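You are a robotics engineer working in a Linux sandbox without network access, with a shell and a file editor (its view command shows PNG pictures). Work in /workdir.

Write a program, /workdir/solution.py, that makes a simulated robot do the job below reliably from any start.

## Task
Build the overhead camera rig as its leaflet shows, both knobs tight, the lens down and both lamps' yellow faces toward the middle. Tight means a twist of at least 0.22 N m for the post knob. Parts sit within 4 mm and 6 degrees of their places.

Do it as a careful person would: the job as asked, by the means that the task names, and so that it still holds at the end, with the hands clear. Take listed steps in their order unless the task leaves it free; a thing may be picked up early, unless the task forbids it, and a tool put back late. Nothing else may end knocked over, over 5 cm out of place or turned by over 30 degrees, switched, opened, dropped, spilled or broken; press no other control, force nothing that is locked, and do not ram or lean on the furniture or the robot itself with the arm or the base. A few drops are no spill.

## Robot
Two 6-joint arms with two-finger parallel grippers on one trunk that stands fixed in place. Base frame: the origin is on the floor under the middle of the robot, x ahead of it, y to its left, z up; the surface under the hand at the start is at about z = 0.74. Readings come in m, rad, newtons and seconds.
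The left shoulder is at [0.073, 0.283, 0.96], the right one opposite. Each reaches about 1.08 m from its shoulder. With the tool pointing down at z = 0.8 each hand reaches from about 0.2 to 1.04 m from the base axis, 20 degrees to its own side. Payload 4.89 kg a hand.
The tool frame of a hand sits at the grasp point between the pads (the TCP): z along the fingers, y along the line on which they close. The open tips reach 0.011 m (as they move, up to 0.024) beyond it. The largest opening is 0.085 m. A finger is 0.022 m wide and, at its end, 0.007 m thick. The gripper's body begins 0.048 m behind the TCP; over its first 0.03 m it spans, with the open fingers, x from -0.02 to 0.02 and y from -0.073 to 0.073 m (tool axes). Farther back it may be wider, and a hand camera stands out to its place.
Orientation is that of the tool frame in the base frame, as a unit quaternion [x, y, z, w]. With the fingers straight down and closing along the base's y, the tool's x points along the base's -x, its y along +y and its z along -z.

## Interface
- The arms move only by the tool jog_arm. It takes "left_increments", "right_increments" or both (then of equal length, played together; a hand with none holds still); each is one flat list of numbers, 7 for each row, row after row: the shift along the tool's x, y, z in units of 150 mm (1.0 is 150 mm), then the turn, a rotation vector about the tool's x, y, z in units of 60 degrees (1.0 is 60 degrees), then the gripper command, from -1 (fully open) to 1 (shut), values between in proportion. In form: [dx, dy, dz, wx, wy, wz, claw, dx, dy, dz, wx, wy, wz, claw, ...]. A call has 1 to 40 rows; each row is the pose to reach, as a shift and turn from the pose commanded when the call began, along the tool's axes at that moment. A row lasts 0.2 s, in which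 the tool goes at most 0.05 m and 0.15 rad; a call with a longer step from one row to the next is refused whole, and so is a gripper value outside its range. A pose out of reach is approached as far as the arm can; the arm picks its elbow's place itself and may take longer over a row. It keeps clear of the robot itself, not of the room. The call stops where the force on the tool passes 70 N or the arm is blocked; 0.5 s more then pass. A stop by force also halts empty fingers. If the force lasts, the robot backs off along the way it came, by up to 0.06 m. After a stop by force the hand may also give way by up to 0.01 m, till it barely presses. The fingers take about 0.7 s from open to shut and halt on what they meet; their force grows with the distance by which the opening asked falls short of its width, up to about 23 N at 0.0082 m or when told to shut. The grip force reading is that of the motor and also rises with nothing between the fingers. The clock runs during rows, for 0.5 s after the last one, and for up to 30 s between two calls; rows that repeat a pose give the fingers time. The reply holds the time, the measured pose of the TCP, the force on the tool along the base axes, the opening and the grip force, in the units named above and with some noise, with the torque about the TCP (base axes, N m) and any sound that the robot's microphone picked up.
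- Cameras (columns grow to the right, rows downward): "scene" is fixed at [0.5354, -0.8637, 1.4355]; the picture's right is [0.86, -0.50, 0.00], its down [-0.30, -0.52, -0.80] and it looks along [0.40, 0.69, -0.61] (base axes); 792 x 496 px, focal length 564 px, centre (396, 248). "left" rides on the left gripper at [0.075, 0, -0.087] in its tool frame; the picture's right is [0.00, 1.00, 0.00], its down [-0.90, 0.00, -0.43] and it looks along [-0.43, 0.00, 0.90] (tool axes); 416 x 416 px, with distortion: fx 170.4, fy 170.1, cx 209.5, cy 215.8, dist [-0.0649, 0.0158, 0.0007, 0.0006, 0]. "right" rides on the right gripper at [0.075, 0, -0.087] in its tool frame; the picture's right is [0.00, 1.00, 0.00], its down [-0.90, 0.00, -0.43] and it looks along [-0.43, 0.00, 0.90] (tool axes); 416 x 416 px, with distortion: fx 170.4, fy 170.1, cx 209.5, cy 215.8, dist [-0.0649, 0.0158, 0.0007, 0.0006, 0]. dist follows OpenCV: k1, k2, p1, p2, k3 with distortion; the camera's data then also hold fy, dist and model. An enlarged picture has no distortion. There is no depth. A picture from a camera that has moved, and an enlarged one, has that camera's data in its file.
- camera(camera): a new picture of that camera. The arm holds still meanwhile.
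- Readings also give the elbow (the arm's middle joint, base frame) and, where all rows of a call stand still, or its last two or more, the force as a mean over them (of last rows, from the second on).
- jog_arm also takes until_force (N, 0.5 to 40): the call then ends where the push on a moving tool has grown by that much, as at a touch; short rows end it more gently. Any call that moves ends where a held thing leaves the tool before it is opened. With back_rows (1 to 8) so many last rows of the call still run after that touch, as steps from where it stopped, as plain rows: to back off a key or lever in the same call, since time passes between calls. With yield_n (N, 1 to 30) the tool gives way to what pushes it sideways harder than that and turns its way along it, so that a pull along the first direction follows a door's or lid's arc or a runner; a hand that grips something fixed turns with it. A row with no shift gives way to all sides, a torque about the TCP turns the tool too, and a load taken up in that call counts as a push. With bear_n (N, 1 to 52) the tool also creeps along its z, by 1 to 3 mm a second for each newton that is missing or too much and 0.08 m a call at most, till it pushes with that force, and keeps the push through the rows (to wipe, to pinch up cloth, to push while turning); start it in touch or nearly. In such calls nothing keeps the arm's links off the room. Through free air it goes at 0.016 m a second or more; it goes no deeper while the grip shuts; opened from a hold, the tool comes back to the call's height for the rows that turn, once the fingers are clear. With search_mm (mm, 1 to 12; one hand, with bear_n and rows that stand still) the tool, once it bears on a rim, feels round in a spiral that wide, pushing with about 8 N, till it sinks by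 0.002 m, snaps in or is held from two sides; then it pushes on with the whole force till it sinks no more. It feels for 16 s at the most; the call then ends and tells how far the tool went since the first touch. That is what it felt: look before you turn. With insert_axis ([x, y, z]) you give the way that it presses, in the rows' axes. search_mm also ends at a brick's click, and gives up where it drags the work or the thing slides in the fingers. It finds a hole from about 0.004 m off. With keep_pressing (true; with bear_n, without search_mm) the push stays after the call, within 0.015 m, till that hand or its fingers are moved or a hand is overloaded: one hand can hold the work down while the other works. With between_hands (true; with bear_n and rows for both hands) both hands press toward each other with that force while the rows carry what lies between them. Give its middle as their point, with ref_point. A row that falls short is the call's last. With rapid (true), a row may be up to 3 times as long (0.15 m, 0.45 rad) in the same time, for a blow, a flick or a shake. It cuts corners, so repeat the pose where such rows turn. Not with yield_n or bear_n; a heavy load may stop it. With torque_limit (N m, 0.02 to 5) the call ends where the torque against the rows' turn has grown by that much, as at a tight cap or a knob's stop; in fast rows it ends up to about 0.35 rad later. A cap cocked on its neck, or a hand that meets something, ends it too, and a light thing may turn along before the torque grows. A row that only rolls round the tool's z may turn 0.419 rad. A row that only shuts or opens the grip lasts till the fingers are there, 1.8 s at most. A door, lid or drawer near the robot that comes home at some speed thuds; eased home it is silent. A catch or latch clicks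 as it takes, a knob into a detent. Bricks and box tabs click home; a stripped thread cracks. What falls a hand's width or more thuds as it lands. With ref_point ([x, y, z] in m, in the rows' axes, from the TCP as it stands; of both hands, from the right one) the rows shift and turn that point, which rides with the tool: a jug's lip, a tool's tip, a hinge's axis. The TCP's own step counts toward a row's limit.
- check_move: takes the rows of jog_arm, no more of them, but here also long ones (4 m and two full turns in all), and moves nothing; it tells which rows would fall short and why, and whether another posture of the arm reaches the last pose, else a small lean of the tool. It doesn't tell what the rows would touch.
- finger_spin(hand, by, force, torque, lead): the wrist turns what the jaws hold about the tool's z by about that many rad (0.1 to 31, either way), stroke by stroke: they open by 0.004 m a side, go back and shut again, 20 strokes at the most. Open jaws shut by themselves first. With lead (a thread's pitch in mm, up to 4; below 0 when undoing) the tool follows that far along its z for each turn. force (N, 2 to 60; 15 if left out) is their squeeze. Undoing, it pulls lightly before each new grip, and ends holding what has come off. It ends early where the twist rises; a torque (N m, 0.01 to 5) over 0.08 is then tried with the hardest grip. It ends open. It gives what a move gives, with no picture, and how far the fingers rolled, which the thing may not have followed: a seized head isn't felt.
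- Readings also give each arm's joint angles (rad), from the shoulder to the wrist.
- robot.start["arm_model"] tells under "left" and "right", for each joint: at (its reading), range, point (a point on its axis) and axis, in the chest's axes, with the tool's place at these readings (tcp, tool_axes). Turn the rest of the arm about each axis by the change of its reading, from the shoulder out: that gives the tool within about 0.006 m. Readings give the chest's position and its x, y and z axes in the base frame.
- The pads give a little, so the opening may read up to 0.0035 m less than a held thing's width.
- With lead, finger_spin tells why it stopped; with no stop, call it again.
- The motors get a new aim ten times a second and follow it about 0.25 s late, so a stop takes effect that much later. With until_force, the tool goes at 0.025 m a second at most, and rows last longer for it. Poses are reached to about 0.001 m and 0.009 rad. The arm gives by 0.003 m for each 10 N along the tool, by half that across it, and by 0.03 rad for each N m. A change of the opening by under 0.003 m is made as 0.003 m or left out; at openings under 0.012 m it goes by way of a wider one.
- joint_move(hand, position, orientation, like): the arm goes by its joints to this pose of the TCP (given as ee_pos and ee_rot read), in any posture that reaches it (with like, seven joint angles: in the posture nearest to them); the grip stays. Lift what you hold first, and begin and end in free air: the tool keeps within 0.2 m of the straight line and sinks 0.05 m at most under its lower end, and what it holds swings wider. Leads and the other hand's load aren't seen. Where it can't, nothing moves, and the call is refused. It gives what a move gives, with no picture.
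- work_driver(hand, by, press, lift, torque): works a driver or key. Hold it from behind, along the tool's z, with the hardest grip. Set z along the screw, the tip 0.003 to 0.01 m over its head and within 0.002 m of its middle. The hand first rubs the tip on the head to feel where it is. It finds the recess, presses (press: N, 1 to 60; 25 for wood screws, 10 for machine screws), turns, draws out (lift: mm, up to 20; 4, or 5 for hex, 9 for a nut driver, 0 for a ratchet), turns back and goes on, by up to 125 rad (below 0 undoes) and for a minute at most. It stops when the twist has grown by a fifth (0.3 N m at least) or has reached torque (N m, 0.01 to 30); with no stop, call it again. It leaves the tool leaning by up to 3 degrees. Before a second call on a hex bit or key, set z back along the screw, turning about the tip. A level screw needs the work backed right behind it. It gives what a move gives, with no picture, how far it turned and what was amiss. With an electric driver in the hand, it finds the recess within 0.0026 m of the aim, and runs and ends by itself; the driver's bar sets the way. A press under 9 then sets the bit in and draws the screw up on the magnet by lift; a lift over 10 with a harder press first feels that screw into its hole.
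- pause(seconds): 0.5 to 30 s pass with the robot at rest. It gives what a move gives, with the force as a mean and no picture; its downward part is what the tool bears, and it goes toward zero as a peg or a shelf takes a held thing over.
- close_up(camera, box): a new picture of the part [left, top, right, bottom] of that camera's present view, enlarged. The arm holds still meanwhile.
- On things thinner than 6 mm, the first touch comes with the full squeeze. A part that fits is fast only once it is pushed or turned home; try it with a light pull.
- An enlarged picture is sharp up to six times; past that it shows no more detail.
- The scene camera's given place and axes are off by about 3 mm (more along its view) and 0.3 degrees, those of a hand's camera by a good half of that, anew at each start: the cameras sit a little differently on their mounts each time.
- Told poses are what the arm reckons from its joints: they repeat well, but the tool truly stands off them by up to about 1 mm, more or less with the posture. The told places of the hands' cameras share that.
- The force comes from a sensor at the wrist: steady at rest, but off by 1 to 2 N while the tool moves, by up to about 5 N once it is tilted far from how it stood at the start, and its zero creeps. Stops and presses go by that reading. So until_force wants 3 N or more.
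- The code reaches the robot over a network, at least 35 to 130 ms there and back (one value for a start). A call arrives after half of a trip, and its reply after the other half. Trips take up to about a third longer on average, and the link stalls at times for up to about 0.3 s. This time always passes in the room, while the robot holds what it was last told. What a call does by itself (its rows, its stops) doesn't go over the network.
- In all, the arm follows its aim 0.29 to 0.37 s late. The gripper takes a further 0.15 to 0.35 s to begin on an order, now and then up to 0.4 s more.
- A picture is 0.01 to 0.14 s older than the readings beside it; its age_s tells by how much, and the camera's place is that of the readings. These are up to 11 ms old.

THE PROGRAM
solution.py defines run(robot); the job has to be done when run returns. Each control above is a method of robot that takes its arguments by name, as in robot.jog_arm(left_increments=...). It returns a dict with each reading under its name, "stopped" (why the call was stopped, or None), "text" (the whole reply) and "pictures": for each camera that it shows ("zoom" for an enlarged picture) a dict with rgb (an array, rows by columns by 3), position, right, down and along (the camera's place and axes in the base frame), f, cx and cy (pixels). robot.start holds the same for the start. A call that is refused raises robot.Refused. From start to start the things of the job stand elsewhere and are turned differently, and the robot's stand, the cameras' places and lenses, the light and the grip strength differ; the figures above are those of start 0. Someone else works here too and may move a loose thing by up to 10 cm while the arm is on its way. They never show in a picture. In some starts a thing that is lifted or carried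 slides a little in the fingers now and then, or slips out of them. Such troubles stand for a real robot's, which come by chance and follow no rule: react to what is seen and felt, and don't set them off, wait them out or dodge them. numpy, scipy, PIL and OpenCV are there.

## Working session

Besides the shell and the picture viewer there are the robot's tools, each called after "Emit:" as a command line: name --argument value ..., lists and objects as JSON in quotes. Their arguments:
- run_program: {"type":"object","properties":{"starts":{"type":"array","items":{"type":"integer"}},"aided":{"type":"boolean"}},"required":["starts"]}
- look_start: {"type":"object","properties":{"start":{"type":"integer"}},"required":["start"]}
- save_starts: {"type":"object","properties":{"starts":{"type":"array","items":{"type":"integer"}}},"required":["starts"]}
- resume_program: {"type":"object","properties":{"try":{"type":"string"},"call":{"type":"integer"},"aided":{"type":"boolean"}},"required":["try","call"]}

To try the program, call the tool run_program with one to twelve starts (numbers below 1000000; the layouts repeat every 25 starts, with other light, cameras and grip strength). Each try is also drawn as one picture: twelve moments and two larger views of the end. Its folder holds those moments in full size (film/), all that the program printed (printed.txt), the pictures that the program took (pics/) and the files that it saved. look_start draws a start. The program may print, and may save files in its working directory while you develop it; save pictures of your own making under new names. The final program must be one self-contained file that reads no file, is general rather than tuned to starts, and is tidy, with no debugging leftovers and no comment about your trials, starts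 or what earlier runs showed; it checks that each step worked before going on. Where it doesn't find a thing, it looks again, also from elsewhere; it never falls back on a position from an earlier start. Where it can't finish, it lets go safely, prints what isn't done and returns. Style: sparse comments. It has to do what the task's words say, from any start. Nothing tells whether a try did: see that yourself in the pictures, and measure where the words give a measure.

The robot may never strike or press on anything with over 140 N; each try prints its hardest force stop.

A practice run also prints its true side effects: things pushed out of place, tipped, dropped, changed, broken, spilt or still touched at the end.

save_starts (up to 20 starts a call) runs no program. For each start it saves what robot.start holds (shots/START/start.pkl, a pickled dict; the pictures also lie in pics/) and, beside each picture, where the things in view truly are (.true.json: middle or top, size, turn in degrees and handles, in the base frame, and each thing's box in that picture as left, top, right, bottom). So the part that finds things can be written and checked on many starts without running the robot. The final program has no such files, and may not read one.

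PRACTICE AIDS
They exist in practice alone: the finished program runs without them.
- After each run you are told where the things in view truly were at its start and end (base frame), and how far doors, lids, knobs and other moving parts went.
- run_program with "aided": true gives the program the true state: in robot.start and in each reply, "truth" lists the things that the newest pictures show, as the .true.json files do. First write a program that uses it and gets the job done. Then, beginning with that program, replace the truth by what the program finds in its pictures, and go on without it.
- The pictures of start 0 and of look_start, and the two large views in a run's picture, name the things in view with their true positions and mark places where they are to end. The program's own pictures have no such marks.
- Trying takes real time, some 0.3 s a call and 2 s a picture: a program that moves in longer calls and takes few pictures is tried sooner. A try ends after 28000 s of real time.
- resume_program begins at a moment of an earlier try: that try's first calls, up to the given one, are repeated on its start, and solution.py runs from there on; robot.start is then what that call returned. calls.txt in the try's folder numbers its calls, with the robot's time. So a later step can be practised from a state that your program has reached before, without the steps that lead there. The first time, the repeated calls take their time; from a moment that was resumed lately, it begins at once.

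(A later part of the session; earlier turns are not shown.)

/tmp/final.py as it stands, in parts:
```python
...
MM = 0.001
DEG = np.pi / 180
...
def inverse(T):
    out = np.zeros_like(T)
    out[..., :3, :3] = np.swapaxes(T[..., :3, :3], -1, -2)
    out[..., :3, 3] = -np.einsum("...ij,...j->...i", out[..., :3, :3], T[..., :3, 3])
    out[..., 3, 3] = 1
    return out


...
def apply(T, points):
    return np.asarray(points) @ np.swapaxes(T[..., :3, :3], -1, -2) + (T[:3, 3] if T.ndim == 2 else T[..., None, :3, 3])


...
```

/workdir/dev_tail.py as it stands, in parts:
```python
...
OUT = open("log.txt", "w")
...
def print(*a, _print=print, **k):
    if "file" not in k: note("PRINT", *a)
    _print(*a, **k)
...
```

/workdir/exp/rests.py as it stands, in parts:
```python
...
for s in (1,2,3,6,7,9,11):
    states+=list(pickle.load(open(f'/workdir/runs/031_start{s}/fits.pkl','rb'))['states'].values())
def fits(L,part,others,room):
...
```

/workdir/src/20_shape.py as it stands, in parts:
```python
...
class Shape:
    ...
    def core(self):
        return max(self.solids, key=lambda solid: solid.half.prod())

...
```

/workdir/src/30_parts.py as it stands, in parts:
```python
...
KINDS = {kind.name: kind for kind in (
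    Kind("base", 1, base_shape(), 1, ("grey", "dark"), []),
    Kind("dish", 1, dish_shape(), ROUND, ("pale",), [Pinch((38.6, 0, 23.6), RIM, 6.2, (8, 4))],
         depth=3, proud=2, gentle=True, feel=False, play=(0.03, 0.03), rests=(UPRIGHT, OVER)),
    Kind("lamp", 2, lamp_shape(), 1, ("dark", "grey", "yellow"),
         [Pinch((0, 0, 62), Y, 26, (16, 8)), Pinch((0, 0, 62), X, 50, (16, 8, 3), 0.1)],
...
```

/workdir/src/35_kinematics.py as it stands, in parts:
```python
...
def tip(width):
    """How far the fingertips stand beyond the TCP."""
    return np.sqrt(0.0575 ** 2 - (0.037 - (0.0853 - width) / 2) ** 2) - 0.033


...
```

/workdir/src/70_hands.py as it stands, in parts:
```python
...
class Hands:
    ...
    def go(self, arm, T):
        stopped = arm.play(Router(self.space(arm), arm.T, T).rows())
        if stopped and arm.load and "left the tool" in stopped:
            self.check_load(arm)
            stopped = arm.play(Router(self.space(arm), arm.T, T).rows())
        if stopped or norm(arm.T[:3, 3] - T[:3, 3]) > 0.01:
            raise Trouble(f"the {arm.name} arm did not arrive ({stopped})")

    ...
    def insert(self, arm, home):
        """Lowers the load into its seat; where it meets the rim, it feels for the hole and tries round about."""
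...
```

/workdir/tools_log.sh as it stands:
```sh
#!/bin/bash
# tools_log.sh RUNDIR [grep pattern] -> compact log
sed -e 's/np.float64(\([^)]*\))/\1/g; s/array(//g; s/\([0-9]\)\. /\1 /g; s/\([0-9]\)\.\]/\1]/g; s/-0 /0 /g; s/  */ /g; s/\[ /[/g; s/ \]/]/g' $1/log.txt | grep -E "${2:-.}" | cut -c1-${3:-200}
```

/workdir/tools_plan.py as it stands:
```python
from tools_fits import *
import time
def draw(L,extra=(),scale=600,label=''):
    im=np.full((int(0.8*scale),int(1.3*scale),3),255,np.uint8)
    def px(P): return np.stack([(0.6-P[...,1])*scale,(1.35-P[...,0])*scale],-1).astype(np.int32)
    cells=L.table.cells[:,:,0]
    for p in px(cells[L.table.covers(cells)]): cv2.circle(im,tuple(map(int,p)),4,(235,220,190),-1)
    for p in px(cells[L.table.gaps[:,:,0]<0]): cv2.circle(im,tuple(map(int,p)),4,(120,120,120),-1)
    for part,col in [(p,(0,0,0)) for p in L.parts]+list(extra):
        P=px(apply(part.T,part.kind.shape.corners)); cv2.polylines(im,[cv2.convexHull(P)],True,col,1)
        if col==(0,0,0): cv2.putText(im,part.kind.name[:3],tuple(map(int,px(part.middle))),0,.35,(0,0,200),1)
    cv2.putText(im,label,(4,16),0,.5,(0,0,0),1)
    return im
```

Emit:
run_program --starts '[45,46,97,73,74,100,101,77,78,79]'

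```text
start 45: the program ran to its end; ended at 2002 s after 929 calls; force stops 0; side effects: none; picture: runs/034_start45/film.png
truly, at the start (base frame, m): rig base middle [0.839, -0.078, 0.76], turned -89.0 degrees; prop dish middle [0.837, -0.493, 0.756], turned -39.0 degrees; cross bar middle [0.707, -0.152, 0.754], turned -86.0 degrees; square post middle [0.876, 0.357, 0.75], turned -87.0 degrees; camera cradle middle [1.013, -0.15, 0.75], turned 53.0 degrees; pocket camera middle [0.838, -0.36, 0.766], turned 114.0 degrees; diffuser hood middle [0.963, 0.229, 0.756], turned 64.0 degrees; microphone middle [0.65, -0.355, 0.773], turned 89.0 degrees; video lamp middle [0.699, 0.136, 0.781], turned 175.0 degrees; microphone windscreen middle [0.964, -0.38, 0.761], turned 21.0 degrees; diffuser hood middle [0.881, 0.154, 0.756], turned 140.0 degrees; square post middle [0.812, 0.278, 0.75], turned -106.0 degrees; video lamp middle [0.652, 0.298, 0.781], turned -25.0 degrees; post knob middle [0.719, -0.371, 0.75], turned 59.0 degrees; post knob middle [0.995, -0.282, 0.75], turned -35.0 degrees; chili relish pot middle [0.677, 0.51, 0.758], turned -90.0 degrees
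truly, at the end (base frame, m): rig base middle [0.829, -0.072, 0.76], turned -84.0 degrees; prop dish middle [0.85, -0.07, 0.768], turned -3.0 degrees; cross bar middle [0.849, -0.07, 0.936], turned -84.0 degrees; square post middle [0.865, -0.22, 0.848], turned -176.0 degrees; camera cradle middle [0.849, -0.071, 0.942], turned 96.0 degrees; pocket camera middle [0.849, -0.07, 0.944], turned -84.0 degrees; diffuser hood middle [0.805, -0.181, 0.82], turned 6.0 degrees; microphone middle [0.859, -0.169, 0.965], turned 89.0 degrees; video lamp middle [0.805, -0.18, 0.793], turned -174.0 degrees; microphone windscreen middle [0.86, -0.17, 0.993], turned 26.0 degrees; diffuser hood middle [0.785, 0.028, 0.82], turned -176.0 degrees; square post middle [0.834, 0.079, 0.848], turned -86.0 degrees; video lamp middle [0.784, 0.028, 0.793], turned 5.0 degrees; post knob middle [0.865, -0.22, 0.942], turned 34.0 degrees; post knob middle [0.834, 0.079, 0.942], turned 99.0 degrees; artichoke fritter middle [0.677, 0.61, 0.758], turned -114.0 degrees
Trouble: the bar has left the fingers
Trouble: the bar cannot be put as it is held
The rig is built.

start 46: the program ran to its end; ended at 1826 s after 889 calls; force stops 0; side effects: none; picture: runs/034_start46/film.png
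truly, at the start (base frame, m): rig base middle [0.859, -0.046, 0.76], turned -93.0 degrees; prop dish middle [1.049, -0.143, 0.756], turned -35.0 degrees; cross bar middle [0.716, -0.083, 0.754], turned -92.0 degrees; square post middle [0.758, 0.326, 0.75], turned -93.0 degrees; camera cradle middle [0.83, -0.33, 0.75], turned -72.0 degrees; pocket camera middle [0.685, -0.311, 0.766], turned -11.0 degrees; diffuser hood middle [0.874, 0.384, 0.756], turned 176.0 degrees; microphone middle [1.065, -0.398, 0.773], turned 132.0 degrees; video lamp middle [0.685, 0.131, 0.781], turned -53.0 degrees; microphone windscreen middle [0.919, -0.491, 0.761], turned -26.0 degrees; diffuser hood middle [0.799, 0.192, 0.756], turned 11.0 degrees; square post middle [0.812, 0.272, 0.75], turned -88.0 degrees; video lamp middle [0.704, 0.224, 0.781], turned -9.0 degrees; post knob middle [0.951, -0.314, 0.75], turned -148.0 degrees; post knob middle [0.67, -0.492, 0.75], turned -63.0 degrees; chili relish pot middle [0.677, 0.51, 0.758], turned -90.0 degrees
truly, at the end (base frame, m): rig base middle [0.823, -0.049, 0.76], turned -90.0 degrees; prop dish middle [0.843, -0.049, 0.768], turned -5.0 degrees; cross bar middle [0.843, -0.049, 0.936], turned -90.0 degrees; square post middle [0.843, -0.199, 0.848], turned -92.0 degrees; camera cradle middle [0.843, -0.049, 0.942], turned 90.0 degrees; pocket camera middle [0.844, -0.049, 0.944], turned -90.0 degrees; diffuser hood middle [0.788, 0.056, 0.82], turned -180.0 degrees; microphone middle [0.844, -0.149, 0.965], turned 148.0 degrees; video lamp middle [0.789, -0.154, 0.793], turned -180.0 degrees; microphone windscreen middle [0.843, -0.149, 0.993], turned 5.0 degrees; diffuser hood middle [0.788, -0.154, 0.82], turned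 0.0 degrees; square post middle [0.843, 0.101, 0.848], turned -2.0 degrees; video lamp middle [0.788, 0.056, 0.793], turned 0.0 degrees; post knob middle [0.843, 0.101, 0.942], turned 171.0 degrees; post knob middle [0.843, -0.199, 0.942], turned -50.0 degrees; artichoke fritter middle [0.677, 0.61, 0.758], turned -114.0 degrees
Trouble: the bar has left the fingers
Trouble: the post has left the fingers
Trouble: the post has left the fingers
The rig is built.

start 97: the program ran to its end; ended at 1670 s after 794 calls; force stops 0; side effects: none; picture: runs/034_start97/film.png
truly, at the start (base frame, m): rig base middle [0.822, -0.153, 0.76], turned -91.0 degrees; prop dish middle [1.03, -0.212, 0.756], turned 179.0 degrees; cross bar middle [0.697, -0.097, 0.754], turned -90.0 degrees; square post middle [0.755, 0.316, 0.75], turned -113.0 degrees; camera cradle middle [0.925, -0.449, 0.75], turned -10.0 degrees; pocket camera middle [0.714, -0.411, 0.766], turned -103.0 degrees; diffuser hood middle [0.929, 0.079, 0.756], turned -24.0 degrees; microphone middle [0.722, -0.507, 0.773], turned -117.0 degrees; video lamp middle [0.945, 0.221, 0.781], turned -35.0 degrees; microphone windscreen middle [0.811, -0.521, 0.761], turned 106.0 degrees; diffuser hood middle [0.963, -0.042, 0.756], turned -115.0 degrees; square post middle [0.785, 0.175, 0.75], turned -81.0 degrees; video lamp middle [0.639, 0.133, 0.781], turned -150.0 degrees; post knob middle [0.623, -0.561, 0.75], turned 151.0 degrees; post knob middle [0.634, -0.428, 0.75], turned -63.0 degrees; chili relish pot middle [0.677, 0.46, 0.758], turned -90.0 degrees
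truly, at the end (base frame, m): rig base middle [0.83, -0.083, 0.76], turned -84.0 degrees; prop dish middle [0.851, -0.08, 0.768], turned -115.0 degrees; cross bar middle [0.85, -0.081, 0.936], turned -84.0 degrees; square post middle [0.865, -0.231, 0.848], turned -177.0 degrees; camera cradle middle [0.851, -0.081, 0.942], turned 96.0 degrees; pocket camera middle [0.851, -0.081, 0.944], turned -84.0 degrees; diffuser hood middle [0.784, 0.018, 0.82], turned 6.0 degrees; microphone middle [0.86, -0.181, 0.965], turned -97.0 degrees; video lamp middle [0.784, 0.018, 0.793], turned 6.0 degrees; microphone windscreen middle [0.86, -0.181, 0.993], turned 127.0 degrees; diffuser hood middle [0.806, -0.192, 0.82], turned -174.0 degrees; square post middle [0.835, 0.068, 0.848], turned 94.0 degrees; video lamp middle [0.806, -0.191, 0.793], turned -174.0 degrees; post knob middle [0.835, 0.068, 0.942], turned 169.0 degrees; post knob middle [0.865, -0.231, 0.942], turned -39.0 degrees; artichoke fritter middle [0.677, 0.63, 0.758], turned -73.0 degrees
Trouble: the post has left the fingers
Trouble: the post has left the fingers
The rig is built.

start 73: the program ran to its end; ended at 1441 s after 633 calls; force stops 0; side effects: none; picture: runs/034_start73/film.png
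truly, at the start (base frame, m): rig base middle [0.917, -0.077, 0.76], turned 93.0 degrees; prop dish middle [1.035, -0.332, 0.756], turned 17.0 degrees; cross bar middle [0.78, -0.121, 0.754], turned -87.0 degrees; square post middle [0.82, 0.276, 0.75], turned -88.0 degrees; camera cradle middle [0.702, -0.512, 0.75], turned 76.0 degrees; pocket camera middle [0.696, -0.339, 0.766], turned -98.0 degrees; diffuser hood middle [0.916, 0.337, 0.756], turned 99.0 degrees; microphone middle [0.938, -0.527, 0.773], turned -9.0 degrees; video lamp middle [0.732, 0.176, 0.781], turned 5.0 degrees; microphone windscreen middle [0.87, -0.547, 0.761], turned 49.0 degrees; diffuser hood middle [0.835, 0.156, 0.756], turned -165.0 degrees; square post middle [0.855, 0.222, 0.75], turned -90.0 degrees; video lamp middle [0.694, 0.101, 0.781], turned 71.0 degrees; post knob middle [0.912, -0.357, 0.75], turned -102.0 degrees; post knob middle [0.836, -0.425, 0.75], turned 32.0 degrees; chili relish pot middle [0.727, 0.46, 0.758], turned -90.0 degrees
truly, at the end (base frame, m): rig base middle [0.871, -0.061, 0.76], turned 96.0 degrees; prop dish middle [0.852, -0.063, 0.768], turned 83.0 degrees; cross bar middle [0.852, -0.061, 0.936], turned 96.0 degrees; square post middle [0.867, -0.212, 0.848], turned -176.0 degrees; camera cradle middle [0.851, -0.062, 0.942], turned -84.0 degrees; pocket camera middle [0.851, -0.061, 0.944], turned 97.0 degrees; diffuser hood middle [0.895, 0.047, 0.82], turned -174.0 degrees; microphone middle [0.84, 0.038, 0.965], turned 27.0 degrees; video lamp middle [0.895, 0.047, 0.793], turned 6.0 degrees; microphone windscreen middle [0.84, 0.038, 0.993], turned 85.0 degrees; diffuser hood middle [0.917, -0.162, 0.82], turned -174.0 degrees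; square post middle [0.835, 0.086, 0.848], turned -86.0 degrees; video lamp middle [0.917, -0.162, 0.793], turned -174.0 degrees; post knob middle [0.835, 0.086, 0.942], turned -155.0 degrees; post knob middle [0.867, -0.212, 0.942], turned -10.0 degrees; artichoke fritter middle [0.727, 0.63, 0.758], turned -73.0 degrees
The rig is built.

start 74: the program ran to its end; ended at 1463 s after 635 calls; force stops 0; side effects: none; picture: runs/034_start74/film.png
truly, at the start (base frame, m): rig base middle [0.856, -0.036, 0.76], turned -97.0 degrees; prop dish middle [1.009, -0.283, 0.756], turned 94.0 degrees; cross bar middle [0.704, -0.101, 0.754], turned -91.0 degrees; square post middle [0.742, 0.351, 0.75], turned -87.0 degrees; camera cradle middle [0.872, -0.367, 0.75], turned 172.0 degrees; pocket camera middle [0.726, -0.47, 0.766], turned 97.0 degrees; diffuser hood middle [0.826, 0.204, 0.756], turned -141.0 degrees; microphone middle [0.646, -0.187, 0.773], turned 103.0 degrees; video lamp middle [0.925, 0.174, 0.781], turned 0.0 degrees; microphone windscreen middle [0.68, -0.346, 0.761], turned -65.0 degrees; diffuser hood middle [0.719, 0.18, 0.756], turned 65.0 degrees; square post middle [0.798, 0.287, 0.75], turned -86.0 degrees; video lamp middle [0.855, 0.425, 0.781], turned -90.0 degrees; post knob middle [1.036, -0.113, 0.75], turned -27.0 degrees; post knob middle [1.006, -0.378, 0.75], turned 146.0 degrees; chili relish pot middle [0.677, 0.51, 0.758], turned -90.0 degrees
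truly, at the end (base frame, m): rig base middle [0.832, -0.038, 0.76], turned -90.0 degrees; prop dish middle [0.852, -0.037, 0.768], turned 154.0 degrees; cross bar middle [0.851, -0.038, 0.936], turned -90.0 degrees; square post middle [0.851, -0.188, 0.848], turned -92.0 degrees; camera cradle middle [0.851, -0.038, 0.942], turned -90.0 degrees; pocket camera middle [0.852, -0.038, 0.944], turned -90.0 degrees; diffuser hood middle [0.797, 0.068, 0.82], turned 179.0 degrees; microphone middle [0.852, -0.138, 0.965], turned 90.0 degrees; video lamp middle [0.797, 0.067, 0.793], turned 0.0 degrees; microphone windscreen middle [0.851, -0.139, 0.993], turned -47.0 degrees; diffuser hood middle [0.797, -0.143, 0.82], turned 0.0 degrees; square post middle [0.852, 0.112, 0.848], turned -92.0 degrees; video lamp middle [0.797, -0.143, 0.793], turned 180.0 degrees; post knob middle [0.851, -0.188, 0.942], turned 28.0 degrees; artichoke fritter middle [0.677, 0.61, 0.758], turned -114.0 degrees; chili relish pot middle [0.677, 0.51, 0.758], turned -90.0 degrees
The rig is built.

start 100: the program ran to its end; ended at 1883 s after 987 calls; force stops 0; side effects: none; picture: runs/034_start100/film.png
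truly, at the start (base frame, m): rig base middle [0.876, -0.072, 0.76], turned -85.0 degrees; prop dish middle [1.042, -0.393, 0.756], turned 117.0 degrees; cross bar middle [0.734, -0.086, 0.754], turned -91.0 degrees; square post middle [0.822, 0.334, 0.75], turned -91.0 degrees; camera cradle middle [0.806, -0.387, 0.75], turned -137.0 degrees; pocket camera middle [0.671, -0.353, 0.766], turned -86.0 degrees; diffuser hood middle [0.778, 0.182, 0.756], turned -72.0 degrees; microphone middle [0.662, -0.257, 0.773], turned 29.0 degrees; video lamp middle [0.666, 0.125, 0.781], turned 129.0 degrees; microphone windscreen middle [0.851, -0.515, 0.761], turned -100.0 degrees; diffuser hood middle [0.666, 0.022, 0.756], turned -81.0 degrees; square post middle [0.76, 0.268, 0.75], turned -78.0 degrees; video lamp middle [0.773, 0.418, 0.781], turned -16.0 degrees; post knob middle [1.044, -0.184, 0.75], turned -145.0 degrees; post knob middle [1.08, -0.495, 0.75], turned 119.0 degrees; chili relish pot middle [0.677, 0.51, 0.758], turned -90.0 degrees
truly, at the end (base frame, m): rig base middle [0.832, -0.071, 0.76], turned -84.0 degrees; prop dish middle [0.85, -0.079, 0.771], turned 158.0 degrees; cross bar middle [0.829, -0.121, 0.819], turned -93.0 degrees; square post middle [0.836, 0.081, 0.848], turned -84.0 degrees; camera cradle middle [0.78, -0.339, 0.75], turned -150.0 degrees; pocket camera middle [0.671, -0.353, 0.766], turned -86.0 degrees; diffuser hood middle [0.787, 0.03, 0.82], turned 8.0 degrees; microphone middle [0.662, -0.257, 0.773], turned 29.0 degrees; video lamp middle [0.81, -0.179, 0.793], turned -174.0 degrees; microphone windscreen middle [0.851, -0.515, 0.761], turned -100.0 degrees; diffuser hood middle [0.81, -0.18, 0.821], turned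 -174.0 degrees; square post middle [0.867, -0.218, 0.848], turned -174.0 degrees; video lamp middle [0.786, 0.03, 0.793], turned 8.0 degrees; post knob middle [0.706, -0.179, 0.75], turned 0.0 degrees; post knob middle [0.673, -0.1, 0.75], turned 145.0 degrees; artichoke fritter middle [0.677, 0.61, 0.758], turned -114.0 degrees
Trouble: the bar has left the fingers
Trouble: the bar is not found
Trouble: the bar is not found
Trouble: the bar is not found
Trouble: the bar is not found
Trouble: the bar is not found
Not done: bar, knob, knob, cradle, camera, microphone, windscreen

start 101: the program ran to its end; ended at 1552 s after 708 calls; force stops 0; side effects: none; picture: runs/034_start101/film.png
truly, at the start (base frame, m): rig base middle [0.862, -0.082, 0.76], turned -88.0 degrees; prop dish middle [1.064, -0.208, 0.756], turned 28.0 degrees; cross bar middle [0.677, -0.067, 0.754], turned -81.0 degrees; square post middle [0.74, 0.336, 0.75], turned -89.0 degrees; camera cradle middle [0.864, -0.378, 0.75], turned 40.0 degrees; pocket camera middle [0.68, -0.329, 0.766], turned 123.0 degrees; diffuser hood middle [0.673, 0.408, 0.756], turned 70.0 degrees; microphone middle [0.739, -0.51, 0.773], turned -148.0 degrees; video lamp middle [0.672, 0.239, 0.781], turned -118.0 degrees; microphone windscreen middle [0.712, -0.426, 0.761], turned 52.0 degrees; diffuser hood middle [0.871, 0.146, 0.756], turned -144.0 degrees; square post middle [0.831, 0.246, 0.75], turned -91.0 degrees; video lamp middle [0.927, 0.388, 0.781], turned -121.0 degrees; post knob middle [1.075, -0.318, 0.75], turned 174.0 degrees; post knob middle [1.085, -0.4, 0.75], turned -178.0 degrees; chili relish pot middle [0.677, 0.51, 0.758], turned -90.0 degrees
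truly, at the end (base frame, m): rig base middle [0.82, -0.09, 0.76], turned -84.0 degrees; prop dish middle [0.842, -0.087, 0.768], turned 4.0 degrees; cross bar middle [0.841, -0.087, 0.936], turned -84.0 degrees; square post middle [0.857, -0.236, 0.848], turned -176.0 degrees; camera cradle middle [0.84, -0.088, 0.942], turned -84.0 degrees; pocket camera middle [0.84, -0.087, 0.944], turned -84.0 degrees; diffuser hood middle [0.774, 0.011, 0.82], turned 6.0 degrees; microphone middle [0.852, -0.186, 0.965], turned -129.0 degrees; video lamp middle [0.797, -0.198, 0.793], turned -174.0 degrees; microphone windscreen middle [0.852, -0.187, 0.993], turned 72.0 degrees; diffuser hood middle [0.797, -0.197, 0.82], turned -173.0 degrees; square post middle [0.824, 0.062, 0.848], turned -86.0 degrees; video lamp middle [0.775, 0.011, 0.793], turned 6.0 degrees; post knob middle [0.824, 0.061, 0.942], turned 171.0 degrees; post knob middle [0.857, -0.236, 0.942], turned 177.0 degrees; artichoke fritter middle [0.677, 0.61, 0.758], turned -114.0 degrees
Trouble: the post cannot be put as it is held
The rig is built.

start 77: the program ran to its end; ended at 1556 s after 727 calls; force stops 0; side effects: none; picture: runs/034_start77/film.png
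truly, at the start (base frame, m): rig base middle [0.879, -0.161, 0.76], turned -83.0 degrees; prop dish middle [1.092, -0.409, 0.756], turned -77.0 degrees; cross bar middle [0.703, -0.081, 0.754], turned -91.0 degrees; square post middle [0.795, 0.219, 0.75], turned -88.0 degrees; camera cradle middle [0.761, -0.437, 0.75], turned -86.0 degrees; pocket camera middle [0.907, -0.428, 0.766], turned 102.0 degrees; diffuser hood middle [0.944, 0.195, 0.756], turned 174.0 degrees; microphone middle [0.743, -0.328, 0.773], turned 75.0 degrees; video lamp middle [0.928, 0.066, 0.781], turned 104.0 degrees; microphone windscreen middle [0.686, -0.433, 0.761], turned 5.0 degrees; diffuser hood middle [0.786, 0.291, 0.756], turned -91.0 degrees; square post middle [0.793, 0.175, 0.75], turned -90.0 degrees; video lamp middle [0.801, 0.121, 0.781], turned -149.0 degrees; post knob middle [1.079, -0.317, 0.75], turned 93.0 degrees; post knob middle [0.894, -0.536, 0.75], turned -29.0 degrees; chili relish pot middle [0.677, 0.41, 0.758], turned -90.0 degrees
truly, at the end (base frame, m): rig base middle [0.802, -0.112, 0.76], turned -84.0 degrees; prop dish middle [0.822, -0.109, 0.768], turned -11.0 degrees; cross bar middle [0.822, -0.11, 0.936], turned -83.0 degrees; square post middle [0.806, 0.04, 0.848], turned -86.0 degrees; camera cradle middle [0.821, -0.11, 0.942], turned 97.0 degrees; pocket camera middle [0.821, -0.109, 0.944], turned -83.0 degrees; diffuser hood middle [0.778, -0.221, 0.82], turned -174.0 degrees; microphone middle [0.833, -0.21, 0.965], turned 82.0 degrees; video lamp middle [0.756, -0.011, 0.793], turned 6.0 degrees; microphone windscreen middle [0.833, -0.209, 0.993], turned 27.0 degrees; diffuser hood middle [0.756, -0.011, 0.82], turned -174.0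 degrees; square post middle [0.838, -0.259, 0.848], turned -86.0 degrees; video lamp middle [0.778, -0.22, 0.793], turned -174.0 degrees; post knob middle [0.806, 0.04, 0.942], turned 99.0 degrees; post knob middle [0.838, -0.259, 0.942], turned -38.0 degrees; artichoke fritter middle [0.677, 0.58, 0.758], turned -73.0 degrees
Trouble: the dish is not where it was
The rig is built.

start 78: the program ran to its end; ended at 1664 s after 954 calls; force stops 0; side effects: rg post0 on the floor; picture: runs/034_start78/film.png
truly, at the start (base frame, m): rig base middle [0.888, -0.088, 0.76], turned -88.0 degrees; prop dish middle [0.95, -0.479, 0.756], turned -5.0 degrees; cross bar middle [0.69, -0.113, 0.754], turned -87.0 degrees; square post middle [0.75, 0.34, 0.75], turned -73.0 degrees; camera cradle middle [0.771, -0.352, 0.75], turned -88.0 degrees; pocket camera middle [0.706, -0.482, 0.766], turned -163.0 degrees; diffuser hood middle [0.93, 0.176, 0.756], turned 6.0 degrees; microphone middle [0.675, -0.337, 0.773], turned 77.0 degrees; video lamp middle [0.701, 0.128, 0.781], turned 58.0 degrees; microphone windscreen middle [0.903, -0.313, 0.761], turned 55.0 degrees; diffuser hood middle [0.706, 0.432, 0.756], turned 68.0 degrees; square post middle [0.815, 0.263, 0.75], turned -90.0 degrees; video lamp middle [0.814, 0.189, 0.781], turned 11.0 degrees; post knob middle [1.066, -0.363, 0.75], turned 25.0 degrees; post knob middle [1.012, -0.281, 0.75], turned 12.0 degrees; chili relish pot middle [0.677, 0.51, 0.758], turned -90.0 degrees
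truly, at the end (base frame, m): rig base middle [0.804, -0.066, 0.76], turned -88.0 degrees; prop dish middle [0.825, -0.064, 0.768], turned 12.0 degrees; cross bar middle [0.69, -0.113, 0.754], turned -87.0 degrees; square post middle [0.509, 0.148, 0.01], turned 61.0 degrees; camera cradle middle [0.771, -0.352, 0.75], turned -88.0 degrees; pocket camera middle [0.706, -0.482, 0.766], turned -163.0 degrees; diffuser hood middle [0.773, -0.172, 0.82], turned 1.0 degrees; microphone middle [0.675, -0.337, 0.773], turned 77.0 degrees; video lamp middle [0.773, -0.172, 0.793], turned -178.0 degrees; microphone windscreen middle [0.903, -0.313, 0.761], turned 55.0 degrees; diffuser hood middle [0.767, 0.038, 0.82], turned 2.0 degrees; square post middle [0.829, -0.215, 0.848], turned -88.0 degrees; video lamp middle [0.767, 0.038, 0.793], turned 2.0 degrees; post knob middle [0.659, 0.221, 0.75], turned 1.0 degrees; post knob middle [0.869, -0.399, 0.75], turned 0.0 degrees; artichoke fritter middle [0.677, 0.61, 0.758], turned -114.0 degrees
Trouble: the base is not where it was
Trouble: the post has left the fingers
Trouble: the post is not found
Trouble: the post is not found
Trouble: the post is not where it was
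Trouble: the post is not where it was
Trouble: the post is not found
Trouble: the post cannot be taken as it lies
Not done: post, bar, knob, knob, cradle, camera, microphone, windscreen

start 79: the program ran to its end; ended at 1925 s after 939 calls; force stops 0; side effects: none; picture: runs/034_start79/film.png
truly, at the start (base frame, m): rig base middle [0.861, -0.143, 0.76], turned -88.0 degrees; prop dish middle [1.06, -0.554, 0.756], turned 98.0 degrees; cross bar middle [0.723, -0.25, 0.754], turned -90.0 degrees; square post middle [0.888, 0.265, 0.75], turned -56.0 degrees; camera cradle middle [1.046, -0.271, 0.75], turned -43.0 degrees; pocket camera middle [0.931, -0.477, 0.766], turned -20.0 degrees; diffuser hood middle [0.667, 0.088, 0.756], turned -175.0 degrees; microphone middle [0.73, -0.542, 0.773], turned 18.0 degrees; video lamp middle [0.749, 0.269, 0.781], turned -45.0 degrees; microphone windscreen middle [0.639, -0.248, 0.761], turned -178.0 degrees; diffuser hood middle [0.893, 0.128, 0.756], turned 69.0 degrees; square post middle [0.732, 0.161, 0.75], turned -85.0 degrees; video lamp middle [0.666, -0.048, 0.781], turned -88.0 degrees; post knob middle [0.9, -0.387, 0.75], turned 17.0 degrees; post knob middle [0.828, -0.446, 0.75], turned 16.0 degrees; chili relish pot middle [0.677, 0.41, 0.758], turned -90.0 degrees
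truly, at the end (base frame, m): rig base middle [0.811, -0.112, 0.76], turned -84.0 degrees; prop dish middle [0.832, -0.11, 0.768], turned 179.0 degrees; cross bar middle [0.831, -0.111, 0.936], turned -84.0 degrees; square post middle [0.847, -0.259, 0.848], turned -176.0 degrees; camera cradle middle [0.832, -0.112, 0.942], turned 97.0 degrees; pocket camera middle [0.922, -0.315, 0.768], turned -55.0 degrees; diffuser hood middle [0.787, -0.219, 0.82], turned -174.0 degrees; microphone middle [0.73, -0.542, 0.773], turned 18.0 degrees; video lamp middle [0.766, -0.012, 0.793], turned 7.0 degrees; microphone windscreen middle [0.639, -0.248, 0.761], turned -178.0 degrees; diffuser hood middle [0.766, -0.012, 0.82], turned 7.0 degrees; square post middle [0.816, 0.039, 0.848], turned -86.0 degrees; video lamp middle [0.787, -0.22, 0.793], turned -174.0 degrees; post knob middle [0.847, -0.259, 0.942], turned -112.0 degrees; post knob middle [0.816, 0.039, 0.942], turned 33.0 degrees; artichoke fritter middle [0.677, 0.58, 0.758], turned -73.0 degrees
Trouble: the fingers met something
Trouble: the camera has left the fingers
Trouble: the camera is not where it was
Trouble: the camera cannot be taken as it lies
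Trouble: the camera cannot be taken as it lies
Trouble: the camera cannot be taken as it lies
Trouble: the camera cannot be taken as it lies
Not done: camera, microphone, windscreen
```

```bash
cd /workdir; for s in 100 78 79; do echo "== $s"; ./tools_log.sh runs/034_start$s . 200 | grep -B7 -A14 "has left the fingers" | cut -c1-190 | head -40; done; python3 - <<'EOF'
import cv2,glob,numpy as np
ims=[cv2.imread(sorted(glob.glob(f'/workdir/runs/034_start{s}/film/*.png'))[-1]) for s in (100,78,79,74)]
cv2.imwrite('/tmp/o.png',np.vstack([np.hstack(ims[:2]),np.hstack(ims[2:])]))
EOF
```

```text
== 100
[450] loose bar [0.72, 0.71] [0 0 0.2 0.4 -0.9 0.1]
[452] last 0.86 348
[456] grip right 0.05 0.05 [-0.4 0.2 -0.6 -3.5 -3 -2.4]
[458] load [0.76, 0.78, 0.78] [0 0 0 0 -0.1 -0.7] 0.05
[462] wide 0.78 305 True [0.1 -0.3 -9.8 1.1 382 -0.3]
[462] load SLID [0.1, 0.13, 0.78] [0.1 -0.3 -9.8 1.1 382 -0.3] 0.05
[463] STOP jog_arm stopped in row 9 (right hand): the held thing left the tool; the commanded pose is now the measured one
[463] PRINT Trouble: the bar has left the fingers
[512] base seen 0.52 [-0.2 -0.1 0 0 0 1.7]
[512] rough []
[518] found []
[518] at seat bar 0.16 3307 0.0
[564] base seen 0.44 [1.4 -0.3 -0.5 0 0 2]
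[564] rough []
[570] found []
[570] at seat bar 0.18 3243 0.06
[570] PRINT Trouble: the bar is not found
[616] base seen 0.55 [0.8 0 0 0 0 1.5]
[616] rough []
[622] found []
[622] at seat bar 0.14 2898 0.03
[668] base seen 0.52 [-0.3 0.3 -0.3 0 0 1.6]
== 78
[337] fixed base 0.67 730 [0.4 -0.2 -0.1 1.5 -5.6 -0.1] [0.1 0 0.1]
[341] loose post [0.39, 0.37] [-0.6 0.2 -0.7 0 0 0.7]
[343] last 0.83 367
[347] grip left 0.0201 0.02 [-0.3 0 -0.3 -4.1 -2 -3.2]
[349] load [0.81, 0.86, 0.89] [0 0.1 0 -0.1 0.4 -0.7] 0.0201
[350] TEXT ['heard: thud', 'stopped in row 17 (left hand): the held thing left the tool; the commanded pose is now the measured one']
[350] STOP jog_arm stopped in row 17 (left hand): the held thing left the tool; the commanded pose is now the measured one
[350] PRINT Trouble: the post has left the fingers
[351] TEXT ['heard: thud']
[398] base seen 0.65 [0.2 -0.7 -0.1 0 0 1.1]
[398] rough []
[409] found []
[409] at seat post 0.15 1702 0.01
[409] at seat post 0.13 1675 0.1
[454] base seen 0.64 [0 -0.5 0.5 0 0 1.1]
[454] rough [('post', 0.23, [1027.7, 42.6, 753]), [-1 , 0.2, 0]))]
[469] found []
[469] at seat post 0.11 1943 0.05
[469] at seat post 0.1 1884 0.07
[469] MOUNT post 1.18 1 lean [20, 70] t 718.9
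[475] fixed base 0.65 720 [0.8 -0.2 -0.1 0.4 -3.3 -0.5] [0.1 0 0]
[479] loose post [0.47, 0.44] [-0.4 0 -0.1 0 0 0.5]
== 79
[652] fixed cradle 0.69 765 [0.9 1.8 -0.1 7.1 -1.6 1.3] [0.1 0.1 0.1]
[656] loose camera [1.02, 1.0] [0.9 0.5 0.9 2.5 0.7 1.3]
[658] last 0.86 486
[662] grip right 0.056 0.056 [0.4 0.5 -0.5 0.5 0.6 -4.2]
[664] load [0.83, 0.84, 0.84] [0.1 0 0 0.1 0.2 0.3] 0.056
[665] TEXT ['heard: thud', 'stopped in row 7 (right hand): the held thing left the tool; the commanded pose is now the measured one']
[665] STOP jog_arm stopped in row 7 (right hand): the held thing left the tool; the commanded pose is now the measured one
[665] PRINT Trouble: the camera has left the fingers
[714] base seen 0.6 [-0.2 -0.3 -0.1 0 0 2]
[714] rough [('camera', 0.49, [950.3, -341.9, 766.9]), [-0., -1., 0]))]
[720] found [('camera', 0.6, [950.6, -342.3, 766.5]), [0., 1., 0]))]
[720] STAGE camera inf
[720] NUDGE camera 3.22 -1 [999.3 -391.9 784.7] [0.2 0.3 -0.9] -22
[726] loose camera [0.5, 0.03] [0.9 -0.1 1.4 0 0 -1.1]
[728] pushed None [0.2 -0.4 -0.7]
[733] loose camera [0.55, 0.04] [-3 -3.2 -0.6 0 0 231.5]
[733] NUDGE camera 2.22 -1 [974.5 -381.7 785.5] [0.2 0.3 -0.9] -22
[739] loose camera [0.49, 0.06] [-0.7 -0.1 0.4 0 0 -2.7]
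[741] pushed stopped in row 26 (right hand): the force on the tool changed by as much as was asked; the commanded pose now lies on the row's line, as far along as the tool got [0.5 -1 -0.8]
[746] loose camera [0.2, 0.03] [-7.2 5.7 0.2 0 0 -51.4]
[746] PRINT Trouble: the camera is not where it was
[792] base seen 0.55 [0 0.1 -0.6 0 0 4]
```

View /tmp/o.png

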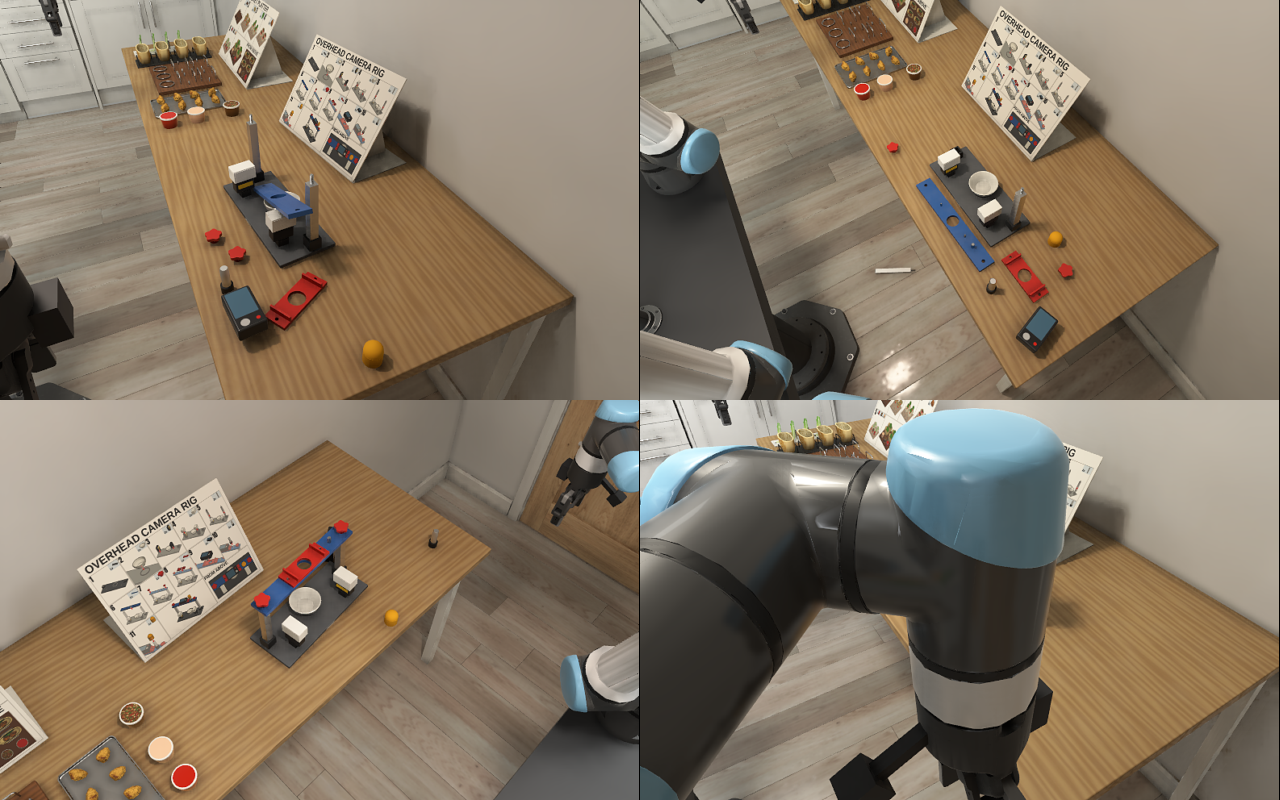

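```bash
cd /workdir; cat > exp/slips.py <<'EOF'
import glob,re,sys,collections
carries=collections.Counter(); slid=collections.defaultdict(list); out=collections.defaultdict(list); per=[]
for run in sys.argv[1].split(','):
  for f in sorted(glob.glob(f'/workdir/runs/{run}_start*/log.txt')):
    kind=None; ev=[]; n=0; tag=f.split('/')[-2].replace('_start','/'); why=''
    for l in open(f):
        m=re.search(r'\]\s+loose (\w+)',l)
        if m: kind=m[1]
        m=re.search(r'\] (MOUNT|STAGE|FETCH|BLOCKER|CLEAR|LEANER)',l)
        if m: why=m[1][0]
        if re.search(r'\]\s+grip ',l): carries[kind]+=1; n+=1; loads=0
        if re.search(r'\]\s+load ',l): loads+=1
        m=re.search(r'load (SLID|SUNK).*\] \[([^\]]*)\]',l)
        if m:
            v=[float(x) for x in m[2].split()]
            if max(abs(v[0]),abs(v[2]))>1.5 or abs(v[4])>40: slid[kind].append(f'{v[0]:.0f},{v[2]:.0f},{v[4]/17.45:.0f}d'); ev.append(f'{n}s:{kind[:3]}')
        m=re.search(r'STOP.*row (\d+).*left the tool',l)
        if m: out[kind].append(f'{why}{loads}r{m[1]}'); ev.append(f'{n}OUT:{kind[:3]}')
    if ev: per.append(tag+' '+' '.join(ev))
for k in carries: print(k,carries[k],'| out',len(out[k]),*out[k],'| slid',len(slid[k]),*slid[k][:14])
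print('; '.join(per))
EOF
python3 exp/slips.py 021,026,027,030,032,033,034 | cut -c1-2500
```

```text
bar 110 | out 11 M1r6 M1r11 B1r12 B1r5 M1r4 B1r4 B1r5 M2r9 M1r15 S9r5 B1r20 | slid 18 -0,-2,-0d -0,-5,0d -0,-5,2d 3,-3,-8d -0,-4,-0d 5,6,7d -0,-2,-0d -0,-5,-0d -0,-4,-0d -0,-5,-0d 0,-10,22d 0,-3,-1d -0,-9,-12d -2,-3,-11d
knob 212 | out 2 F1r16 M1r9 | slid 10 2,-2,-1d 1,-2,0d -0,0,3d -1,0,3d 2,-2,-1d 0,0,2d 2,-2,-0d 2,-0,0d 2,-0,1d 2,-1,-0d
dish 63 | out 0 | slid 1 -3,-1,-2d
lamp 129 | out 1 M1r6 | slid 17 1,-4,0d 1,-3,-2d -0,-4,-2d 1,-4,0d 1,-2,1d -0,-7,-2d -0,-4,-1d 0,-5,-1d -0,-5,-5d 0,-10,2d 0,-4,-1d 0,-5,-3d 0,-3,-0d -0,-5,-0d
hood 130 | out 1 B3r19 | slid 11 -0,-4,-0d -0,-3,-1d 0,-3,-0d -0,-5,-1d -0,-4,-1d 0,-4,-0d 0,-5,1d 0,-3,2d 0,-4,1d -0,-4,0d -0,-4,-1d
post 162 | out 11 M1r4 M1r5 M0r6 M0r6 M1r6 M1r19 M1r10 M1r14 M1r17 M0r6 M1r11 | slid 20 1,-2,-2d 1,-2,1d 2,-2,1d -6,-2,-4d 4,-1,2d 1,-2,-3d -0,-3,2d -0,-2,1d 0,-2,-1d 0,3,-0d -0,-3,1d -0,-2,1d 0,10,0d -0,-6,1d
cradle 76 | out 3 M0r6 M0r5 F1r7 | slid 9 5,-5,-6d -3,1,-0d 4,-0,0d 3,-12,-6d 0,-5,-3d -0,-3,-1d 0,-5,3d 0,-3,3d 0,-3,2d
camera 64 | out 2 M1r5 M1r7 | slid 8 -0,-7,-2d -0,-6,1d -1,-4,1d -0,-6,-0d 0,-2,-0d 0,-6,0d 0,-5,-1d -0,-6,-1d
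microphone 56 | out 0 | slid 2 -0,-4,-0d 0,-2,-0d
windscreen 56 | out 3 M3r1 M1r15 M3r1 | slid 32 1,-1,-4d 1,-1,-3d 0,0,-2d 1,1,-5d 0,-0,-2d 0,-0,-4d 1,1,-2d 1,-1,-3d 2,-1,-5d 0,-1,-3d 1,-1,-4d 2,-0,-3d 2,-1,-1d 2,-1,-3d
021/0 5s:lam 9s:pos 10s:pos 11s:bar 12s:kno; 021/1 12s:kno 16OUT:win 17s:win; 021/10 4s:lam; 021/11 4s:lam 5s:lam 8s:pos 16s:win; 021/3 5s:lam 8OUT:pos 13s:kno 15OUT:cra 15s:cra 19s:win; 021/5 7s:hoo 18s:win; 021/6 7s:pos 7s:pos; 021/7 11s:kno 12s:kno 13s:cra 17s:win; 021/8 2s:dis 3s:lam 7s:pos 16s:win; 021/9 9OUT:pos 13s:kno 18s:win; 026/25 18s:win; 026/26 5s:lam 10s:bar 12s:kno; 026/28 6s:hoo 9OUT:pos 11OUT:bar 17s:cam; 026/30 15s:win; 026/31 16s:win; 026/32 1s:cra 15s:cam; 026/33 3s:lam 6s:hoo 14s:cam 16s:win; 026/34 9s:pos 17s:win; 027/22 16s:win; 027/23 17s:win; 027/24 17s:win; 027/35 6s:hoo 9s:pos 17s:win; 027/36 16s:win; 030/48 3s:lam 3s:lam 4s:lam 7s:pos 11s:kno 14OUT:cra 14s:cra 15s:cra 18s:win; 030/49 4s:lam 9OUT:pos 11s:bar; 030/54 1OUT:cra 9s:pos 9s:pos 9s:pos 9s:pos 9s:pos 9s:pos 11OUT:bar 11s:bar 13s:cam; 030/59 17s:win; 030/61 1s:bar 1OUT:bar 1s:bar; 030/72 15s:win; 030/76 1OUT:kno; 032/12 1s:bar 6s:hoo; 032/13 1OUT:bar 5s:lam 7s:hoo 9s:pos 15OUT:cam 16s:cam 18s:win; 032/14 2OUT:hoo 6OUT:lam 11s:pos 11s:pos 17s:cra; 032/15 15s:win; 032/16 1s:bar 14s:cra; 032/18 2s:kno; 032/19 7s:lam 10s:pos 12OUT:bar 13s:bar 19s:win; 032/20 1s:cra; 032/21 16s:win; 033/37 3s:kno; 033/38 1s:bar 12OUT:kno 18s:win 18OUT:win 18s:win 18s:win; 033/39 18s:win; 033/40 2s:lam 5s:hoo 14OUT:win 15s:win; 033/41 7s:hoo; 033/42 1OUT:bar 10s:pos; 033/44 2OUT:bar 11OUT:pos 20s:win; 033/62 9OUT:pos 17s:cam; 033/67 17s:win; 034/100 12s:bar 12OUT:bar; 034/101 4s:lam 7s:hoo 11s:bar 15s:cam 16s:mic; 034/45 1s:cra 11OUT:bar 13s:bar 13s:bar 13s:bar 13s:bar 13OUT:bar 13s:bar 22s:win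; 034/46 1OUT:bar 1s:bar 4s:lam 7s:hoo 9OUT:pos 11OUT:pos; 034/74 15s:mic; 034/78 8OUT:pos; 034/79 16OUT:cam; 034/97 4s:hoo 6OUT:pos 8OUT:pos 16s:cam
```

```bash
cd /workdir; cat > exp/slips2.py <<'EOF'
import sys; sys.path.insert(0,'/workdir')
from tools_plan import *
import glob,re,collections
name=sys.argv[2]; kind=KINDS[name]; stat=collections.defaultdict(list)
for run in sys.argv[1].split(','):
  for f in sorted(glob.glob(f'/workdir/runs/{run}_start*/log.txt')):
    try: D=pickle.load(open(f.replace('log.txt','fits.pkl'),'rb'))
    except Exception: continue
    fits={}
    for x in D['fits']:
        if x['kind']==name and x['why']=='check_load': fits.setdefault(x['call'],x)
    cur=None; k=None
    for l in open(f):
        c=int(re.match(r'\[(\d+)\]',l)[1]) if l.startswith('[') else 0
        m=re.search(r'\]\s+loose (\w+)',l)
        if m: k=m[1]
        if re.search(r'\]\s+grip ',l):
            cur=None
            if k==name:
                x=next((fits[n] for n in range(c,c+5) if n in fits),None); key='lift'
                if x is not None:
                    G=inverse(x['prior'])@D['views'][x['views'][0]]['tool']; w=20*MM if name=='post' else 50*MM
                    t=apply(G,Z*tip(w)); up=x['prior'][2,:3]; ax=2 if name=='post' else 0
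                    key=(int(round(t[ax]/MM/10)*10),int(round(-(t-kind.shape.core.middle)@up/MM)),int(round(np.arcsin(G[ax,2])/DEG/10)*10))
                cur=[]; stat[key].append(cur)
        if cur is not None:
            m=re.search(r'load (SLID|SUNK).*\] \[([^\]]*)\]',l)
            if m:
                v=[float(x) for x in m[2].split()]
                if max(abs(v[0]),abs(v[2]))>1.5 or abs(v[4])>40: cur.append(f'{v[0]:.0f},{v[2]:.0f},{v[4]/17.45:.0f}d')
            m=re.search(r'STOP.*row (\d+).*left the tool',l)
            if m: cur.append(f'OUT{m[1]}')
for key in sorted(stat,key=str): print(key,len(stat[key]),*['/'.join(c[:3]) for c in stat[key] if c])
EOF
python3 exp/slips2.py 026,027,030,032,033,034 post | cut -c1-200; python3 exp/slips2.py 026,027,030,032,033,034 bar | cut -c1-260
```

```text
(100, 0, -30) 1
(100, 0, -40) 1
(100, 0, -50) 1
(100, 1, -30) 1
(100, 2, -40) 2 -0,-3,2d
(100, 3, -20) 14 OUT6 OUT19
(100, 3, -30) 27 -0,-2,1d 2,-5,-3d 2,-3,-3d OUT14 OUT17
(100, 3, -40) 4
(100, 4, -10) 2 0,3,-0d/-0,-3,1d/-0,-2,1d
(100, 4, -20) 31 OUT10 OUT11
(100, 4, -30) 18 0,-2,0d
(100, 6, -20) 2
(100, 6, 0) 1
(100, 7, 0) 9 0,-2,-1d
(110, 4, 20) 1
(110, 6, 0) 1
(110, 6, 10) 1
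(110, 7, 0) 8
(110, 7, 10) 2
(120, 1, -40) 1
(120, 4, -10) 1
(120, 4, -20) 1
(120, 6, -10) 1
(120, 7, -10) 1
(130, 1, -10) 1
(130, 7, 10) 1
(80, 3, -30) 1 -0,-4,2d/0,4,-1d
(80, 4, -30) 1
(80, 7, 0) 1
lift 3 OUT6 OUT6 OUT6
(0, -1, -10) 5 OUT6
(0, -1, 20) 4 -0,-5,2d
(0, -1, 30) 1
(0, -2, 20) 1 OUT15
(0, -2, 30) 1
(0, -3, 20) 1
(0, -3, 30) 1
(0, 0, -10) 5 OUT4 0,-10,22d/OUT9
(0, 0, -20) 1
(0, 0, 0) 2
(0, 0, 10) 1
(0, 0, 20) 1
(0, 1, -10) 10 -0,-5,0d
(0, 1, -20) 1
(0, 1, 0) 8
(0, 1, 10) 2
(0, 1, 20) 1
(0, 2, -10) 1
(0, 2, -30) 1
(0, 2, 0) 24 -0,-4,-0d/OUT12/5,6,7d -0,-2,-0d OUT5 -0,-4,-0d -0,-5,-0d 0,-3,-1d -0,-9,-12d/-2,-3,-11d/-2,-2,-9d OUT20/3,-9,1d
(0, 2, 10) 1
(0, 3, 0) 16 OUT11/3,-3,-8d -0,-5,-0d OUT4 OUT5
(20, -1, 0) 1
(20, -1, 10) 1
(20, 0, 0) 1
(30, -1, -10) 1
(30, -1, -20) 1
(30, -1, 0) 1
(30, 1, 10) 1
lift 1
```

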